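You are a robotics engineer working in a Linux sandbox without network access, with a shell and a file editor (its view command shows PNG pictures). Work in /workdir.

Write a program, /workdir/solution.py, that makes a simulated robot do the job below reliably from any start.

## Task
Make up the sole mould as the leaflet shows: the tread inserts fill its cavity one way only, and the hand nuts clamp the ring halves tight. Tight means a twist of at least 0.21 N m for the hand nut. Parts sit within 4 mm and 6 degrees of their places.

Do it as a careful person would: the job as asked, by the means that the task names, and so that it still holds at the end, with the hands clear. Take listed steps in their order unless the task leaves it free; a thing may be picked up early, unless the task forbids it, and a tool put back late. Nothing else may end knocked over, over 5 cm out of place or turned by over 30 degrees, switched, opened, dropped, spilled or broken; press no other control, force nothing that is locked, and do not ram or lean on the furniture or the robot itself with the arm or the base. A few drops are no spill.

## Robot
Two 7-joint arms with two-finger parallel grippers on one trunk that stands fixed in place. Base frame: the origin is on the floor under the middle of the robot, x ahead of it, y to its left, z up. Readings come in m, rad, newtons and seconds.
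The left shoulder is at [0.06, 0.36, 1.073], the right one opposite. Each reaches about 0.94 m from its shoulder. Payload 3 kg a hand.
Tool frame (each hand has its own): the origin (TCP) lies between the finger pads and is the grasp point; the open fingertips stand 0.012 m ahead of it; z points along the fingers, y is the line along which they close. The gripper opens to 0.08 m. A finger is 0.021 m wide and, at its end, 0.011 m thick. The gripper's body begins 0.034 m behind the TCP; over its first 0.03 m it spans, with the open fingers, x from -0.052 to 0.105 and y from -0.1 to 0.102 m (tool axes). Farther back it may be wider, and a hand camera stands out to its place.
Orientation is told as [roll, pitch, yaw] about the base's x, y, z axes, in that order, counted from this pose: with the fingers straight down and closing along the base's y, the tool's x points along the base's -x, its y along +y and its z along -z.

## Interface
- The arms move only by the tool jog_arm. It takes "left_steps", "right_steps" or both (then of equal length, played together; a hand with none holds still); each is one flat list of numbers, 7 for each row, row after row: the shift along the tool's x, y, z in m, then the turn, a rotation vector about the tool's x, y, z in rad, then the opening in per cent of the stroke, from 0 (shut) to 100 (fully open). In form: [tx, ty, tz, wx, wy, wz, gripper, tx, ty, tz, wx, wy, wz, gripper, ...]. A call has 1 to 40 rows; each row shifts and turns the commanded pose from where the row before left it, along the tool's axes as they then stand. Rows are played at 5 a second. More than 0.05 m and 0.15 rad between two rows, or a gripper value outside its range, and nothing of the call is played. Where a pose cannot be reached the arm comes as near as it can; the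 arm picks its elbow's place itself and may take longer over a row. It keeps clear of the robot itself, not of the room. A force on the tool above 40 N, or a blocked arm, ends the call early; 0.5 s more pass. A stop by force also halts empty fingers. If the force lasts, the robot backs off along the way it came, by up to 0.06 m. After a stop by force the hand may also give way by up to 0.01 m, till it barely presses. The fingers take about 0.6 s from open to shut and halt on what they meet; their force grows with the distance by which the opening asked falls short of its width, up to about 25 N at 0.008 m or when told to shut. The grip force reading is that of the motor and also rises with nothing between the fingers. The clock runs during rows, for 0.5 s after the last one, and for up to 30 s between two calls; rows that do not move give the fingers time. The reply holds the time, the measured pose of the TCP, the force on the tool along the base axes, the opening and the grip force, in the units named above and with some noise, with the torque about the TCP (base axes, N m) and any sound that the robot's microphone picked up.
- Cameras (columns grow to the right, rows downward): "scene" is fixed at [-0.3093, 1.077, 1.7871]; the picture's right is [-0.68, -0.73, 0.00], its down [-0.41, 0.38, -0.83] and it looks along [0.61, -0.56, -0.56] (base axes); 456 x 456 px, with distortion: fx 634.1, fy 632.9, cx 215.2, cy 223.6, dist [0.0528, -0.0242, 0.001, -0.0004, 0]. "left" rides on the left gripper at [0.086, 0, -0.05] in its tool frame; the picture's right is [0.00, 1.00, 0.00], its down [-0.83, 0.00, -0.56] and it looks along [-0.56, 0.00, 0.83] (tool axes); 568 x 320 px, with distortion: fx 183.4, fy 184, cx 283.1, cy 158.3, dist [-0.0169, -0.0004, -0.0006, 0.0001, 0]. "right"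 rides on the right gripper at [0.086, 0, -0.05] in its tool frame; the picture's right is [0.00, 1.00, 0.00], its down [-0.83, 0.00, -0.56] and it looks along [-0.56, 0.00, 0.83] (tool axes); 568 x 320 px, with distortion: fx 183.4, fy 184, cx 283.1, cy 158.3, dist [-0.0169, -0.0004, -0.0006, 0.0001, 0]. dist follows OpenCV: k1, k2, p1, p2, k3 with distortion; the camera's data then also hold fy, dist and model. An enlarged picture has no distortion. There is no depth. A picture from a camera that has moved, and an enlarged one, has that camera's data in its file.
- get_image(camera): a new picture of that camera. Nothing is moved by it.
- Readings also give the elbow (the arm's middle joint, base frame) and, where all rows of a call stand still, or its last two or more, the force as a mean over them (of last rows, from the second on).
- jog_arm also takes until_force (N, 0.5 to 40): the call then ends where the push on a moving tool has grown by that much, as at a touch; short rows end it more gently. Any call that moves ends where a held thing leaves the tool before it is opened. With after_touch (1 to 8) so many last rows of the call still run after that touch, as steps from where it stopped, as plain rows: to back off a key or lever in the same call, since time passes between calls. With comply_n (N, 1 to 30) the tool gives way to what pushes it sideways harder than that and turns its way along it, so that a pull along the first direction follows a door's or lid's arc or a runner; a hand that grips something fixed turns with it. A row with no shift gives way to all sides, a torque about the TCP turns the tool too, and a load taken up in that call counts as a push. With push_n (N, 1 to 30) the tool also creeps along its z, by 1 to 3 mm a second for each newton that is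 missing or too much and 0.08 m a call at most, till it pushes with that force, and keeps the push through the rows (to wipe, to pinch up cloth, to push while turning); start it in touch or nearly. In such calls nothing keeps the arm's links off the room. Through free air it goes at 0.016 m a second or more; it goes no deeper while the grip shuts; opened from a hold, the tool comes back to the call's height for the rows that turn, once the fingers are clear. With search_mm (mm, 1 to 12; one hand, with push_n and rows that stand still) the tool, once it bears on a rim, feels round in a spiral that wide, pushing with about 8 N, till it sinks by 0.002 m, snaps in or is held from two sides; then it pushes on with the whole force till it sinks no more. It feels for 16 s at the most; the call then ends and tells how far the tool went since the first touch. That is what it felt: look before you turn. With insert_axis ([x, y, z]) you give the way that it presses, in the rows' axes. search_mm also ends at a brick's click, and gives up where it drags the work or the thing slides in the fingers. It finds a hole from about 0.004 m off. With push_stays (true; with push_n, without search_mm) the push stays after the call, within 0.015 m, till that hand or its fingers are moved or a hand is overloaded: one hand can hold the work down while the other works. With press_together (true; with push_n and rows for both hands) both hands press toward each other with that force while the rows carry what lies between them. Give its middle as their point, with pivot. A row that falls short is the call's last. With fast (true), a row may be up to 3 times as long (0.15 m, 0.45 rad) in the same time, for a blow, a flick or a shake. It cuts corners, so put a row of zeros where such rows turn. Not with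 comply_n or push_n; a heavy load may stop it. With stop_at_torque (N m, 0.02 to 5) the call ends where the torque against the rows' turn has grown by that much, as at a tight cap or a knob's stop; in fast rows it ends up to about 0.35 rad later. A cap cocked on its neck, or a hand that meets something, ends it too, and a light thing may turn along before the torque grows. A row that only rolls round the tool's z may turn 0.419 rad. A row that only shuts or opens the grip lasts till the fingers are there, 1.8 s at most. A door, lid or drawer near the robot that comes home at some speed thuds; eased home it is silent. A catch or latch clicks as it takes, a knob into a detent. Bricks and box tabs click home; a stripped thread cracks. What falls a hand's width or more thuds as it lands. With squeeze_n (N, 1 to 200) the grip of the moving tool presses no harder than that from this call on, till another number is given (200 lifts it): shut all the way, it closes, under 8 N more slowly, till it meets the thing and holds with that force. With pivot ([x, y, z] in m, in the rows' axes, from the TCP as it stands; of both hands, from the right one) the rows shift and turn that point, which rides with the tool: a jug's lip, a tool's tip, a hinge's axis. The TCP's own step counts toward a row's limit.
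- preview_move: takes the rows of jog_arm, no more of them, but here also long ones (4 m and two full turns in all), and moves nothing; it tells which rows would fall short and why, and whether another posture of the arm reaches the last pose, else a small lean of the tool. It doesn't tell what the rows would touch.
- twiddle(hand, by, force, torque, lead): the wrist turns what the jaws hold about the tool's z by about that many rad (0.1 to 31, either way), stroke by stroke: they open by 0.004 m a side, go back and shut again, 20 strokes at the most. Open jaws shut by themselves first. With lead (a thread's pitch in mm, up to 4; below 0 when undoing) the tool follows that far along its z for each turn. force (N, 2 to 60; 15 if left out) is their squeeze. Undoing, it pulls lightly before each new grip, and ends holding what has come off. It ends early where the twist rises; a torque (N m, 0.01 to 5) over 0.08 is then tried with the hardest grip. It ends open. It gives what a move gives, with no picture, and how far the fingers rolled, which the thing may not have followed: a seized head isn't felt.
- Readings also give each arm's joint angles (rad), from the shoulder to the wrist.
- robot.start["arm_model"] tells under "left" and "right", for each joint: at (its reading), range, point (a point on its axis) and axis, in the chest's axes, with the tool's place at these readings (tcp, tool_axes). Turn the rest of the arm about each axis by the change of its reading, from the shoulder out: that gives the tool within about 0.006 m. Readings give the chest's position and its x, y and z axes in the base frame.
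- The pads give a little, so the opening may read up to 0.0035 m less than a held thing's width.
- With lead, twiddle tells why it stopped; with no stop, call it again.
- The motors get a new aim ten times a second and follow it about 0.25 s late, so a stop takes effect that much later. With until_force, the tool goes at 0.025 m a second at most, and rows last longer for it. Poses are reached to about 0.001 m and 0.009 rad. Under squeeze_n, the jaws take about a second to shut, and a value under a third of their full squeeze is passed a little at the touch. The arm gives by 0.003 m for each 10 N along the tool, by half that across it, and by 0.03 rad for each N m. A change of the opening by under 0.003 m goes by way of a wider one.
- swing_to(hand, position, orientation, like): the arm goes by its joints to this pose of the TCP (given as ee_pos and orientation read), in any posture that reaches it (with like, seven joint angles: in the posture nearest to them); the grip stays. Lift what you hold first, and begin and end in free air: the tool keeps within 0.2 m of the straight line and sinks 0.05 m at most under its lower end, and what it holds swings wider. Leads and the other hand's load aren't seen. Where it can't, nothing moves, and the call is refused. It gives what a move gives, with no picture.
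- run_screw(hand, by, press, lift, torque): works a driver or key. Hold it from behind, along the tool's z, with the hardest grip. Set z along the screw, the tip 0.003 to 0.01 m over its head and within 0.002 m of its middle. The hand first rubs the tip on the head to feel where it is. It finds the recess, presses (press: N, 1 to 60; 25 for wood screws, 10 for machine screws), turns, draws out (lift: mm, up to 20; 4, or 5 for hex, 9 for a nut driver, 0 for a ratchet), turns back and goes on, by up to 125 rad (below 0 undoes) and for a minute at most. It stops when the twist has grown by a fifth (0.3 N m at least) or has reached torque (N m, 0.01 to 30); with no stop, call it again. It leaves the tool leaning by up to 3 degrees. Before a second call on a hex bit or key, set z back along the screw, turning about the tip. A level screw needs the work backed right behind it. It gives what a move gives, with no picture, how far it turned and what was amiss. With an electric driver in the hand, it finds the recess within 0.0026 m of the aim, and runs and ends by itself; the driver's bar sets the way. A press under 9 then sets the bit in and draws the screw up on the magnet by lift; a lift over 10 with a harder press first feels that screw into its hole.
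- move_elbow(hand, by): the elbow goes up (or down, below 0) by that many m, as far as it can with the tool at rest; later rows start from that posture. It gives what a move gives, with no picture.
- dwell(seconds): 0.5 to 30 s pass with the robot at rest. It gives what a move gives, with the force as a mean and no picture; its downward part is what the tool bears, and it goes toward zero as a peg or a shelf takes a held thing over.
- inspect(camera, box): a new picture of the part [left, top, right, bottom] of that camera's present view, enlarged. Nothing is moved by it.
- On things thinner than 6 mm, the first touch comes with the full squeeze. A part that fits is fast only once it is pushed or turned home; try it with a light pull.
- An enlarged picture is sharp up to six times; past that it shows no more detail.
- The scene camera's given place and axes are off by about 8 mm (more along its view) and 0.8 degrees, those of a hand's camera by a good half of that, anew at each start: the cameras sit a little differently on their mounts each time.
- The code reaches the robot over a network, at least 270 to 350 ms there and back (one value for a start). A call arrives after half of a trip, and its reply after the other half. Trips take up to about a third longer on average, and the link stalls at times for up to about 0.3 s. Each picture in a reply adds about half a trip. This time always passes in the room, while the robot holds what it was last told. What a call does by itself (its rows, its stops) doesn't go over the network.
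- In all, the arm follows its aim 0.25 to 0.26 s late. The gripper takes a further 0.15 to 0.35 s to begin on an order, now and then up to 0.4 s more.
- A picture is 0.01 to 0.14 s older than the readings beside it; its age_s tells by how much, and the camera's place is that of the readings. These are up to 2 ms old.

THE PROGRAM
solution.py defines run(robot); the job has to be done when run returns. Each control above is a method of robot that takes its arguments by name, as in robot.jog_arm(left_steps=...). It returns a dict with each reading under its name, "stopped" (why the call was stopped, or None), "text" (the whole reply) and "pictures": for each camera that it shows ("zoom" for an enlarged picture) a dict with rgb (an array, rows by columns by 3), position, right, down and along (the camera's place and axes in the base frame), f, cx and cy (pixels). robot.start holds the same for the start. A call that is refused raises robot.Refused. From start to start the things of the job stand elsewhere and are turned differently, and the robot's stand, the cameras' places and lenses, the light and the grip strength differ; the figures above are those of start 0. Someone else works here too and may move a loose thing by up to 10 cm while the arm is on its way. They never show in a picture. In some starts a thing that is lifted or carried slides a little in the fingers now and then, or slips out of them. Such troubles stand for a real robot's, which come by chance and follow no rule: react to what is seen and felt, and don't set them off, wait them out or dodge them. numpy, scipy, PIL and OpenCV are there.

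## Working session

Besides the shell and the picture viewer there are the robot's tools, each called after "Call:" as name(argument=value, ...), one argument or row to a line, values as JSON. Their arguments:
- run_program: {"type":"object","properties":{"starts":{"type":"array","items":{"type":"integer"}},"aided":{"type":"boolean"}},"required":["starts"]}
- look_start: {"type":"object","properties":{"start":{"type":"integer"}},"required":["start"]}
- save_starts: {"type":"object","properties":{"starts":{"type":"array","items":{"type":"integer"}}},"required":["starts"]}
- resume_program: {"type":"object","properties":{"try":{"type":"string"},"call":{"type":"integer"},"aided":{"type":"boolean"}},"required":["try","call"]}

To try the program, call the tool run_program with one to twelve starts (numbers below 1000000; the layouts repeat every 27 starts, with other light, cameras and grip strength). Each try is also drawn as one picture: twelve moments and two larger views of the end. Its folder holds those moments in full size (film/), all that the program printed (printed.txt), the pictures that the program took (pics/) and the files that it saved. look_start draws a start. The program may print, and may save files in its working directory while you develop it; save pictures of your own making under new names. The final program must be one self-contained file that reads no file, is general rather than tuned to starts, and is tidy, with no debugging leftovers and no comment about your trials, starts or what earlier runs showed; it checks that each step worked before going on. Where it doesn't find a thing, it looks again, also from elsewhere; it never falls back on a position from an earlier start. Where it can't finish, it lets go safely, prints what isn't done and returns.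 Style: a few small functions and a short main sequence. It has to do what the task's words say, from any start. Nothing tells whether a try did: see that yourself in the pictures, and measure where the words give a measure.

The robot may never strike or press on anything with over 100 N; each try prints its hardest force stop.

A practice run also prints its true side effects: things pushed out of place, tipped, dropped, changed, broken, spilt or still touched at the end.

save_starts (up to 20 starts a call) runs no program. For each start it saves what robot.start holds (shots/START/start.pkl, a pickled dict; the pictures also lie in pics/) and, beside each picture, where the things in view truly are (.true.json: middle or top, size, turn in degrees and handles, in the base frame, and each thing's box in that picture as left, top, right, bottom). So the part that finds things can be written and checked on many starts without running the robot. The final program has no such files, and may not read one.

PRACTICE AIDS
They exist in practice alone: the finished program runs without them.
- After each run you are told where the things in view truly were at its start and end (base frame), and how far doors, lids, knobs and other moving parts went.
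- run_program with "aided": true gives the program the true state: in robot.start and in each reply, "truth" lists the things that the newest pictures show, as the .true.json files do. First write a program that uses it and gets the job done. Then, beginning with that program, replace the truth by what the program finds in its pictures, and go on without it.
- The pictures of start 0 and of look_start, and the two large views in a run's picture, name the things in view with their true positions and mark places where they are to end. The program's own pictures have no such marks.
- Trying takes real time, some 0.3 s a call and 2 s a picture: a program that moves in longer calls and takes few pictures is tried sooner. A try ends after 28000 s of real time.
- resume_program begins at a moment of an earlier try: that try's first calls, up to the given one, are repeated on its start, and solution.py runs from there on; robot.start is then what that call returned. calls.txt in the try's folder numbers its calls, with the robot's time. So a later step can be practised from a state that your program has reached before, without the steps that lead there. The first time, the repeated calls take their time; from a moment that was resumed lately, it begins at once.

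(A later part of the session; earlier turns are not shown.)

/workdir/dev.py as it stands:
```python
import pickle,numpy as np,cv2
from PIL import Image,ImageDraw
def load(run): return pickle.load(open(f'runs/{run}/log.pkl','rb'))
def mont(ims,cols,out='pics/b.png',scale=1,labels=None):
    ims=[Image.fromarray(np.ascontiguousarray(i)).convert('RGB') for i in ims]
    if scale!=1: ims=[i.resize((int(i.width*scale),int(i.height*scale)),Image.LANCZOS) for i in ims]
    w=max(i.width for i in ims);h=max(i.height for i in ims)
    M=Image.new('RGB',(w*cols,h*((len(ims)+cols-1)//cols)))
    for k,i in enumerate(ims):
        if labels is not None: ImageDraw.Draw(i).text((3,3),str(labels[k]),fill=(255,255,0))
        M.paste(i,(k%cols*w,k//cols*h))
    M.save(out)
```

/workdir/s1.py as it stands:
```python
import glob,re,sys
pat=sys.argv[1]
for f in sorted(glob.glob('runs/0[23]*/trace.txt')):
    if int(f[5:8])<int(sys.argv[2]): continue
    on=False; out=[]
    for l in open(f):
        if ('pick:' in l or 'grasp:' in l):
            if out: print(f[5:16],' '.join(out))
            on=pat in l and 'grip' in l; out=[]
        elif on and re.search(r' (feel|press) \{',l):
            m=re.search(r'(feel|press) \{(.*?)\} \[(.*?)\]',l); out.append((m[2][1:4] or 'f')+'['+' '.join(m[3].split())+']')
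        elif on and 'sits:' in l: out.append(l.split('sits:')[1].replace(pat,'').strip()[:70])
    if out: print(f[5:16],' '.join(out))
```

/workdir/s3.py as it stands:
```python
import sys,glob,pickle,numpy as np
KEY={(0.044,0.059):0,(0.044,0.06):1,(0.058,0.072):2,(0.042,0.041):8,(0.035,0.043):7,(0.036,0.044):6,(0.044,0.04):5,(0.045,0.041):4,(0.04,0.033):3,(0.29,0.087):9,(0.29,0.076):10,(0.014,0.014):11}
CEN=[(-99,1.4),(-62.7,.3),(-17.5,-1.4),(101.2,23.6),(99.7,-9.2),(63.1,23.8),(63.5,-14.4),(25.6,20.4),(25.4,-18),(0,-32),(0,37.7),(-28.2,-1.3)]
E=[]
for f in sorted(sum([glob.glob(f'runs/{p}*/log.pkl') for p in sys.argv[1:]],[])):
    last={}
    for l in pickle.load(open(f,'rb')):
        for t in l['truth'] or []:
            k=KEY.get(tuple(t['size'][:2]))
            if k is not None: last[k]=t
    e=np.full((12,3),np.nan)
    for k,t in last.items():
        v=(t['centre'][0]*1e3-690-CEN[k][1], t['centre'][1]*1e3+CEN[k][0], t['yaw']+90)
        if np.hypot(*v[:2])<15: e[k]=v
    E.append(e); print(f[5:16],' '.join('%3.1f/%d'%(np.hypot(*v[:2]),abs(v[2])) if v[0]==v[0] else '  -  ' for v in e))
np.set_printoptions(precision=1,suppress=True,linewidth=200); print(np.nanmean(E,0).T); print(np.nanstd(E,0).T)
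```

```bash
cd /workdir; python3 s1.py 'size plug' 36; python3 s1.py 'hand nut' 36; python3 s3.py 036; awk '/put:near ball/{f=1} f{print} /put:size plug/{exit}' runs/036_start9/trace.txt | cut -c1-200; grep -h "force" -B4 -A4 runs/036_start29/trace.txt | cut -c1-200
```

```text
036_start12 f[-1.2 0.8 1.8] False [([0.689, 0.029, 0.771], -80.0, 0)]
036_start12 f[-0.2 -0.6 -2.6] True [([0.689, 0.029, 0.771], -90.0, 0)]
036_start28 f[-0.7 1. 0.7] True [([0.688, 0.029, 0.771], -90.0, 0)]
036_start29 f[0.1 -0.2 -0.2] True [([0.69, 0.03, 0.771], -89.0, 0)]
036_start31 f[-0.6 -1.2 4.7] com[0.4 -0.1 1.7] False [([0.689, 0.031, 0.771], -79.0, 0)]
036_start31 f[0.6 1.3 5.5] com[-1.1 0. -2.4] True [([0.688, 0.031, 0.771], -91.0, 0)]
036_start33 f[-0.4 -1. 0.2] True [([0.688, 0.029, 0.771], -89.0, 0)]
036_start7/ f[0.5 0.9 -0.1] True [([0.689, 0.028, 0.771], -90.0, 0)]
036_start8/ f[0.6 1. 0.2] True [([0.688, 0.028, 0.771], -89.0, 0)]
036_start9/ f[-0.2 -0.7 8.7] f[1.1 1. 9.5] f[0.5 -1.1 1.2] False [([0.69, 0.03, 0.771], -119.0, 0)]
036_start9/ f[0.3 -0.3 5.7] com[-0.6 0.2 -4.3] False [([0.69, 0.027, 0.771], -97.0, 0)]
036_start9/ f[-1.4 -1.2 3.] com[-0.2 0.8 4.9] sea[-0.5 -0.9 -6.] True [([0.69, 0.025, 0.771], -89.0, 0)]
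036_start12 f[1.2 0.4 -0.3]
036_start12 f[0.6 -2.3 -0.2]
036_start28 f[-0.3 1.6 -1.3]
036_start28 f[-0.6 -0.7 -0.7]
036_start29 f[0.9 -0.6 5.1] com[-0.6 0.5 -2.7]
036_start29 f[0.8 0.3 4.9] com[-0.7 2. -1.1]
036_start31 f[0.2 -1.3 8.5] f[1.6 0.8 5.3] com[1.2 1.2 -1.]
036_start31 f[-0.7 -0.6 3.1] com[0.3 0. -0.1]
036_start33 f[0. 1.5 -0.5]
036_start33 f[0.3 0.3 -0.9]
036_start7/ f[-1. 1.4 8.4] f[0.8 0.8 7.8] f[-0.9 -2.9 1.5]
036_start7/ f[0.3 -1.3 6.] com[-1. -0.9 -1.]
036_start8/ f[0.2 0.8 1.1]
036_start8/ f[0.3 0.9 -1.2]
036_start9/ f[-0.8 -0.8 0.3]
036_start9/ f[-1.4 -0.6 -1.3]
036_start12 0.4/0 1.3/0 2.1/0   -     -   0.2/0 1.6/0 1.6/0 1.1/1 1.0/0 1.0/0 0.9/0
036_start28 1.7/1 1.5/0 0.6/0 0.9/0 0.4/0 0.2/0 0.6/0 1.5/0 2.8/0 1.0/0 1.3/0 1.1/0
036_start29 1.7/1 1.3/0 2.1/0 1.6/0 1.2/0 0.8/0 0.8/0 2.1/1 2.8/0 1.0/0 1.6/0 2.2/1
036_start31 1.7/0 1.8/0 2.9/0 1.6/0 1.2/0 1.4/1 1.7/0 1.7/0 1.1/1 1.0/0 0.7/0 2.9/1
036_start33 0.4/1 1.3/1 1.6/0 1.6/1 1.2/1 0.9/0 0.8/0 2.9/1 1.9/1 1.0/0 1.6/0 1.1/1
036_start7/ 0.4/0 1.5/1 1.5/0 1.6/0 1.2/0 0.2/0 0.8/0 2.1/1 1.9/1 0.0/0 1.6/0 0.4/0
036_start8/ 1.7/1 1.3/1 0.6/0 1.6/0 1.2/1 1.1/1 1.6/0 1.6/0 0.6/0 1.4/0 0.3/0 0.7/1
036_start9/ 1.1/1 1.3/1 3.5/2 1.6/0 0.4/1 0.9/1 0.8/2 2.9/1 3.7/2 1.0/0 1.3/0 3.5/1
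[[-0.9 -1.2  1.2  1.3  0.9 -0.1 -0.5  1.2 -0.1 -0.8  0.8  0.1]
 [ 0.6  0.3  0.8 -0.8 -0.3  0.1  0.5 -1.  -1.5  0.2  0.   0.4]
 [-0.6 -0.2  0.2 -0.1  0.1  0.4  0.2  0.   0.8  0.   0.   0.4]]
[[0.5 0.3 0.7 0.3 0.5 0.4 0.6 0.7 0.9 0.4 0.7 0.8]
 [0.5 0.7 1.4 0.  0.  0.7 0.7 1.2 1.4 0.4 0.7 1.7]
 [0.5 0.7 0.7 0.3 0.6 0.5 0.7 0.7 0.7 0.  0.  0.7]]
 522  1090     put:near ball insert DONE
 528  1099       seen_down:heel tip insert (0.9 0.0 0.0 | 0.0 0.0 -0.7) [([0.691, 0.1, 0.77], -91.0, 0)]
 534  1106       seen_down:heel insert (-1.2 -0.9 0.0 | 0.0 0.0 -0.3) [([0.689, 0.062, 0.77], -90.0, 0)]
 540  1114       seen_down:waist insert (-0.2 0.1 0.0 | 0.0 0.0 -0.6) [([0.691, 0.018, 0.77], -90.0, 0)]
 546  1121       seen_down:far toe insert (0.7 -0.6 0.0 | 0.0 0.0 0.2) [([0.715, -0.102, 0.77], -90.0, 0)]
 552  1128       seen_down:near toe insert (-0.6 -1.5 0.0 | 0.0 0.0 1.0) [([0.681, -0.1, 0.77], -89.0, 0)]
 558  1136       seen_down:far tread insert (1.1 -1.2 0.0 | 0.0 0.0 0.7) [([0.714, -0.064, 0.77], -89.0, 0)]
 564  1144       seen_down:near tread insert (-0.1 -1.2 0.0 | 0.0 0.0 1.4) [([0.675, -0.063, 0.77], -89.0, 0)]
 570  1151       seen_down:far ball insert (0.7 -1.9 0.0 | 0.0 0.0 1.2) [([0.712, -0.027, 0.77], -89.0, 0)]
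 576  1159       seen_down:near ball insert (-1.4 -1.3 0.0 | 0.0 0.0 1.1) [([0.671, -0.027, 0.77], -89.0, 0)]
 582  1175         locate waist insert (0.7 0.9 0.0 | 0.0 0.0 -0.4) q 0.89
 582  1175       plug_hole (690.2 29.3 760.0 | 0.0 0.0 -90.1)
 600  1203           locate size plug (-3.2 -11.2 0.0 | 0.0 0.0 0.0) q 1.00
 600  1203       find:size plug (655.4 -313.5 756.0 | 0.0 0.0 -83.8) [([0.654, -0.314, 0.767], -84.0, 0)]
 603  1208       coloured 0.58
 606  1218         grasp:size plug grip (-2.1 0.0 23.8 | 0.0 0.0 -180.0) short -1.2 w 12.4 askew 0.00
 623  1242           feel {} [-0.2 -0.7  8.7] F [ 0.1 -0.7 -0.8] [-0.4 -0.2 -0.1]
 628  1248           feel {} [1.1 1.  9.5] F [0.6 0.6 0.6] [ 0.2  0.2 -0.1]
 633  1257           feel {} [ 0.5 -1.1  1.2] F [-2.1 -1.9  3.4] [ 0.1 -0.2 -0.1]
 639  1266         locate waist insert (0.0 -0.5 0.0 | 0.0 0.0 -1.0) q 0.90
 639  1266       plug_hole (689.8 28.0 760.0 | 0.0 0.0 -90.7)
 642  1269             locate size plug (1.7 1.1 0.0 | 0.0 0.0 0.0) q 0.98
 642  1269         seen_down:size plug (1.7 1.1 0.0 | 0.0 0.0 -28.4) [([0.69, 0.03, 0.771], -119.0, 0)]
 642  1269       sits:size plug False [([0.69, 0.03, 0.771], -119.0, 0)]
 648  1279       changed_since [(538, 653.0, -314.0), (239, 693.0, 29.0), (163, 569.0, -126.0), (121, 713.0, -107.0)]
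 657  1291         look_for_peg:size plug None at [ 652.8 -314. ][([0.69, 0.03, 0.771], -119.0, 0)]
 669  1315             locate size plug (-0.0 -0.5 0.0 | 0.0 0.0 0.0) q 1.00
 669  1315         look_for_peg:size plug (690.9 30.3 756.8 | 0.0 0.0 -119.2) at [692.7  29.1][([0.69, 0.03, 0.771], -119.0, 0)]
 669  1315       find:size plug (690.9 30.3 756.8 | 0.0 0.0 -119.2) [([0.69, 0.03, 0.771], -119.0, 0)]
 672  1321       coloured 0.75
 676  1331         grasp:size plug grip (-0.7 0.0 26.9 | 0.0 0.0 180.0) short 1.9 w 12.3 askew 0.00
 685  1345           feel {} [ 0.3 -0.3  5.7] F [-1.3  0.3  0.6] [ 0.5  0.2 -0.3]
 686  1348           press {'comply_n': 1} [-0.6  0.2 -4.3] F [ 0.7 -0.7 13.8] [-0.1 -0.1 -0.3]
 692  1358         locate waist insert (1.9 -2.3 0.0 | 0.0 0.0 0.8) q 0.90
 692  1358       plug_hole (690.9 26.1 760.0 | 0.0 0.0 -88.9)
 695  1360             locate size plug (0.7 1.7 0.0 | 0.0 0.0 0.0) q 1.00
 695  1360         seen_down:size plug (0.7 1.7 0.0 | 0.0 0.0 -7.6) [([0.69, 0.027, 0.771], -97.0, 0)]
 695  1360       sits:size plug False [([0.69, 0.027, 0.771], -97.0, 0)]
 701  1370       changed_since [(707, 689.0, 34.0), (527, 653.0, -313.0), (290, 679.0, -2.0), (88, 566.0, -131.0)]
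 713  1385             locate size plug (-0.6 -0.5 0.0 | 0.0 0.0 0.0) q 1.00
 713  1385         look_for_peg:size plug (690.1 26.8 755.1 | 0.0 0.0 -96.7) at [688.7  33.9][([0.69, 0.027, 0.771], -97.0, 0)]
 713  1385       find:size plug (690.1 26.8 755.1 | 0.0 0.0 -96.7) [([0.69, 0.027, 0.771], -97.0, 0)]
 716  1390       coloured 0.80
 720  1401         grasp:size plug grip (-0.6 0.0 27.6 | 0.0 0.0 180.0) short 2.6 w 12.3 askew 0.00
 733  1418           feel {} [-1.4 -1.2  3. ] F [-0.1 -0.1  0.2] [ 0.2 -0.3  0.1]
 734  1422           press {'comply_n': 1} [-0.2  0.8  4.9] F [ 0.7  0.6 12.9] [-0.6 -0.3 -0.1]
 735  1425    !! the right tool went since the first touch: [-0.001, -0.0002, -0.0095]
 735  1425    !! stopped in row 12 (right hand): it sank and bears again, or is held from two sides; the commanded pose is now the measured one
 735  1425           press {'search_mm': 3} [-0.5 -0.9 -6. ] F [-1.1  0.   1.9] [ 0.4 -0.3 -0.1]
 741  1433         locate waist insert (1.7 -3.6 0.0 | 0.0 0.0 1.5) q 0.90
 741  1433       plug_hole (690.3 24.8 760.0 | 0.0 0.0 -88.2)
 744  1436             locate size plug (-0.5 0.7 0.0 | 0.0 0.0 0.0) q 0.98
 744  1436         seen_down:size plug (-0.5 0.7 0.0 | 0.0 0.0 -1.1) [([0.69, 0.025, 0.771], -89.0, 0)]
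 744  1436       sits:size plug True [([0.69, 0.025, 0.771], -89.0, 0)]
 744  1436     put:size plug DONE
 812  1408       coloured 0.63
 815  1418         grasp:hand nut grip (-0.8 0.0 21.4 | 0.0 0.0 180.0) short 0.4 w 28.8 askew 0.00
 832  1443           feel {} [ 0.9 -0.6  5.1] F [-0.3  0.2  0.4] [0.2 0.1 0.3]
 833  1447           press {'comply_n': 1} [-0.6  0.5 -2.7] F [-1.9 -0.8 12.3] [0.1 0.1 0.3]
 834  1453    !! stopped: the force on the tool passed its limit at 44 N (the readings are from after the stop); the commanded pose is now the measured one
 834  1453    !! fingers rolled: 1.902
 834  1453         twist False(745.7 44.5 808.6 | -0.9 0.1 -51.2)
 842  1474         reach_nut 0.8082(746.6 46.4 807.5 | -0.1 -0.5 89.8)
 869  1669    !! fingers rolled: 0.855
```

```bash
cd /workdir && awk '/put:waist/{f=1} f{print} /lost twice near/{exit}' runs/036_start12/trace.txt | grep -v examine_plate | cut -c1-200; awk '/put:red ring/{f=1} f{print}' runs/036_start31/trace.txt | grep -v "locate\|coloured" | cut -c1-190
```

```text
 191   342     put:waist insert DONE
 195   348       find:far toe insert (734.8 194.0 740.0 | 0.0 0.0 -83.8) [([0.738, 0.189, 0.75], -84.0, 0)]
 198   352         free_spot [700. 264. 740.]
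 201   362           locate far toe insert (0.6 -0.5 0.0 | 0.0 0.0 0.6) q 0.54
 205   372         grasp:far toe insert grip (0.5 -0.3 23.5 | 0.0 0.0 150.0) short 4.0 w 15.1 askew 0.00
 212   385       set_aside:far toe insert (700.0 264.0 740.0 | 0.0 0.0 270.0)
 216   390           locate far toe insert (1.7 2.5 0.0 | 0.0 0.0 0.4) q 0.64
 220   400         grasp:far toe insert grip (0.0 -0.4 22.3 | 0.0 0.0 90.0) short 2.8 w 15.2 askew 0.00
 223   406    !! stopped in row 10 (left hand): the held thing left the tool; the commanded pose is now the measured one
 223   406         lower:far toe insert TROUBLE it slipped out of the fingers (705.3 56.0 845.3 | -0.1 0.0 -0.0) w 0.1
 231   419         seen_down:far toe insert None [([0.687, 0.145, 0.784], -63.0, 106)]
 231   419       sits:far toe insert False [([0.687, 0.145, 0.784], -63.0, 106)]
 237   428         look_near:far toe insert None [([0.687, 0.145, 0.784], -63.0, 106)]
 243   453         look_near:far toe insert None [([0.687, 0.145, 0.784], -63.0, 106)]
 249   481         look_near:far toe insert None [([0.687, 0.145, 0.784], -63.0, 106)]
 264   516       find:far toe insert None [([0.687, 0.145, 0.784], -63.0, 106)]
 270   525         seen_down:far toe insert None [([0.687, 0.145, 0.784], -63.0, 106)]
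 270   525       sits:far toe insert False [([0.687, 0.145, 0.784], -63.0, 106)]
 276   533         look_near:far toe insert None [([0.687, 0.145, 0.784], -63.0, 106)]
 282   557         look_near:far toe insert None [([0.687, 0.145, 0.784], -63.0, 106)]
 288   580         look_near:far toe insert None [([0.687, 0.145, 0.784], -63.0, 106)]
 303   613       find:far toe insert None [([0.687, 0.145, 0.784], -63.0, 106)]
 303   613    SKIPPED lost twice far toe insert
 307   619       find:near toe insert (714.2 347.6 740.0 | 0.0 0.0 -150.1) [([0.706, 0.348, 0.75], -150.0, 0)]
 310   627           locate near toe insert (-1.5 0.3 0.0 | 0.0 0.0 -0.3) q 0.78
 314   637         grasp:near toe insert grip (0.0 1.7 23.8 | 0.0 0.0 90.0) short 4.3 w 14.9 askew 0.00
 317   643    !! stopped in row 9 (left hand): the held thing left the tool; the commanded pose is now the measured one
 317   643         lower:near toe insert TROUBLE it slipped out of the fingers (701.1 172.2 844.2 | 0.0 -0.1 -36.8) w 0.2
 325   655         seen_down:near toe insert None [([0.738, 0.267, 0.747], -48.0, 121)]
 325   655       sits:near toe insert False [([0.738, 0.267, 0.747], -48.0, 121)]
 331   664         look_near:near toe insert None [([0.738, 0.267, 0.747], -48.0, 121)]
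 337   690         look_near:near toe insert None [([0.738, 0.267, 0.747], -48.0, 121)]
 343   715         look_near:near toe insert None [([0.738, 0.267, 0.747], -48.0, 121)]
 360   748       find:near toe insert None [([0.738, 0.267, 0.747], -48.0, 121)]
 366   758         seen_down:near toe insert None [([0.738, 0.267, 0.747], -48.0, 121)]
 366   758       sits:near toe insert False [([0.738, 0.267, 0.747], -48.0, 121)]
 372   768         look_near:near toe insert None [([0.738, 0.267, 0.747], -48.0, 121)]
 378   794         look_near:near toe insert None [([0.738, 0.267, 0.747], -48.0, 121)]
 384   821         look_near:near toe insert None [([0.738, 0.267, 0.747], -48.0, 121)]
 401   854       find:near toe insert None [([0.738, 0.267, 0.747], -48.0, 121)]
 401   854    SKIPPED lost twice near toe insert
 897  1654     put:red ring half DONE
 909  1673       find:hand nut (654.9 -274.6 756.0 | 0.0 0.0 -90.0) []
 915  1688         grasp:hand nut grip (-1.2 0.0 20.0 | 0.0 0.0 180.0) short -1.0 w 29.0 askew 0.00
 918  1693    !! stopped in row 4 (right hand): the held thing left the tool; the commanded pose is now the measured one
 918  1693         lower:hand nut TROUBLE it slipped out of the fingers (671.2 -213.2 844.9 | -0.2 0.2 90.0) w 0.1
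 923  1708         reach_nut None(743.4 46.0 797.9 | 0.1 -0.1 89.8)
 923  1708       fastened False
 930  1720       changed_since [(1733, 652.0, -273.0), (356, 578.0, -256.0), (256, 733.0, 146.0), (202, 578.0, -232.0)]
 939  1731         look_for_peg:hand nut None at [ 652.1 -272.8][]
 948  1756         look_for_peg:hand nut (556.8 -254.5 761.3 | 0.0 90.0 -35.9) at [ 577.6 -255.7][]
 948  1756       find:hand nut (556.8 -254.5 761.3 | 0.0 90.0 -35.9) []
 955  1798         scoop (563.3 -259.1 754.0 | 0.0 -11.5 144.1) -> z 754.5 w 28.3/29.0
 962  1816       perch:hand nut (632.4 -82.6 856.3 | -1.3 78.6 178.5)
 965  1831         reach_nut None(744.9 41.8 797.4 | -0.1 -0.1 90.3)
 965  1831       fastened False
 972  1842       changed_since [(2352, 632.0, -79.0), (2023, 632.0, -86.0), (1750, 654.0, -274.0), (1086, 662.0, -147.0)]
 981  1852         look_for_peg:hand nut (634.5 -84.4 778.8 | 0.0 180.0 -63.0) at [632.  -79.1][]
 981  1852       find:hand nut (634.5 -84.4 778.8 | 0.0 180.0 -63.0) []
 987  1881         scoop (634.5 -84.4 784.0 | -0.0 -11.5 -63.0) -> z 795.9 w 28.3/29.0
 994  1904       perch:hand nut (627.0 -83.1 848.9 | 0.1 79.0 180.1)
 997  1918         reach_nut None(746.7 44.7 801.9 | 0.1 0.1 90.3)
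 997  1918       fastened False
1004  1929       changed_since [(2243, 629.0, -76.0), (2004, 630.0, -85.0), (1804, 653.0, -276.0), (476, 698.0, -91.0)]
1016  1953         look_for_peg:hand nut (636.5 -82.2 799.8 | 0.0 90.0 -0.3) at [629.1 -76.5][]
1016  1953       find:hand nut (636.5 -82.2 799.8 | 0.0 90.0 -0.3) []
1022  1974         scoop (644.5 -82.2 784.0 | 0.0 -11.5 179.7) -> z 796.6 w 28.4/29.0
1029  1991       perch:hand nut (633.0 -83.3 857.8 | 1.7 78.3 181.3)
1032  2005         reach_nut None(742.3 46.6 800.4 | -0.1 0.0 90.3)
1032  2005       fastened False
1039  2016       changed_since [(2648, 629.0, -78.0), (2343, 629.0, -85.0), (1791, 654.0, -274.0), (1077, 685.0, -101.0)]
1051  2040         look_for_peg:hand nut (632.7 -83.4 782.3 | 0.0 0.0 -90.0) at [629.2 -77.8][]
1051  2040       find:hand nut (632.7 -83.4 782.3 | 0.0 0.0 -90.0) []
1057  2056         grasp:hand nut grip (-0.8 0.0 20.3 | 0.0 0.0 180.0) short -0.7 w 28.5 askew 0.00
1074  2080           feel {} [ 0.2 -1.3  8.5] F [ 0.3  0.6 -0.2] [-0.1 -0.3 -0.1]
1087  2097           feel {} [1.6 0.8 5.3] F [-0.7  0.5 -1.8] [ 0.2  0.2 -0. ]
1088  2100           press {'comply_n': 1} [ 1.2  1.2 -1. ] F [-1.7 -1.6 14.8] [-0.1  0.2 -0.3]
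1136  2455         twist False(744.6 45.0 797.0 | 0.1 0.1 90.3)
1144  2472         reach_nut 0.8008(744.4 47.5 802.7 | 0.0 0.2 90.1)
1149  2524    !! fingers rolled: 0.017
1149  2524    !! stopped: the twist at the wrist rose to the torque asked for
1149  2524         twist True(745.8 44.4 802.3 | 0.0 0.1 90.2)
1151  2527       fastened True
1151  2527     put:hand nut DONE
1163  2545       find:hand nut (641.8 -369.4 756.0 | 0.0 0.0 -90.0) []
1169  2561         grasp:hand nut grip (-2.4 0.0 20.2 | 0.0 0.0 180.0) short -0.8 w 29.1 askew 0.00
1178  2578           feel {} [-0.7 -0.6  3.1] F [2.6 2.  0.4] [-0.2  0.2  0.3]
1179  2581           press {'comply_n': 1} [ 0.3  0.  -0.1] F [ 2.   1.5 11.7] [0.  0.6 0.1]
1216  2874    !! fingers rolled: 1.466
1216  2874    !! stopped: the twist at the wrist rose to the torque asked for
1216  2874         twist True(632.6 45.9 801.4 | 0.0 0.1 -0.8)
1224  2895         reach_nut 0.8019999999999999(633.7 44.1 805.5 | -0.1 -0.1 89.8)
1225  2908    !! fingers rolled: 0.017
1225  2908    !! stopped: the twist at the wrist rose to the torque asked for
1225  2908         twist True(633.9 43.9 805.6 | -0.1 -0.2 88.1)
1227  2911       fastened True
1227  2911     put:hand nut DONE
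```

```bash
cd /workdir && python3 dv.py 036_start12 232 360 'look_near|find:(far|near) toe insert$'; grep -h "tilt\|SLIP" runs/03[0-5]*/trace.txt | grep -o "\[[0-9., -]*\], -*[0-9.]*, [0-9][0-9]*)" | awk -F', ' '$5+0>12' | sort | uniq | head -20
```

```text
[0.692, 0.21, 0.749], 79.0, 90)
[0.806, 0.189, 0.756], -137.0, 22)
```

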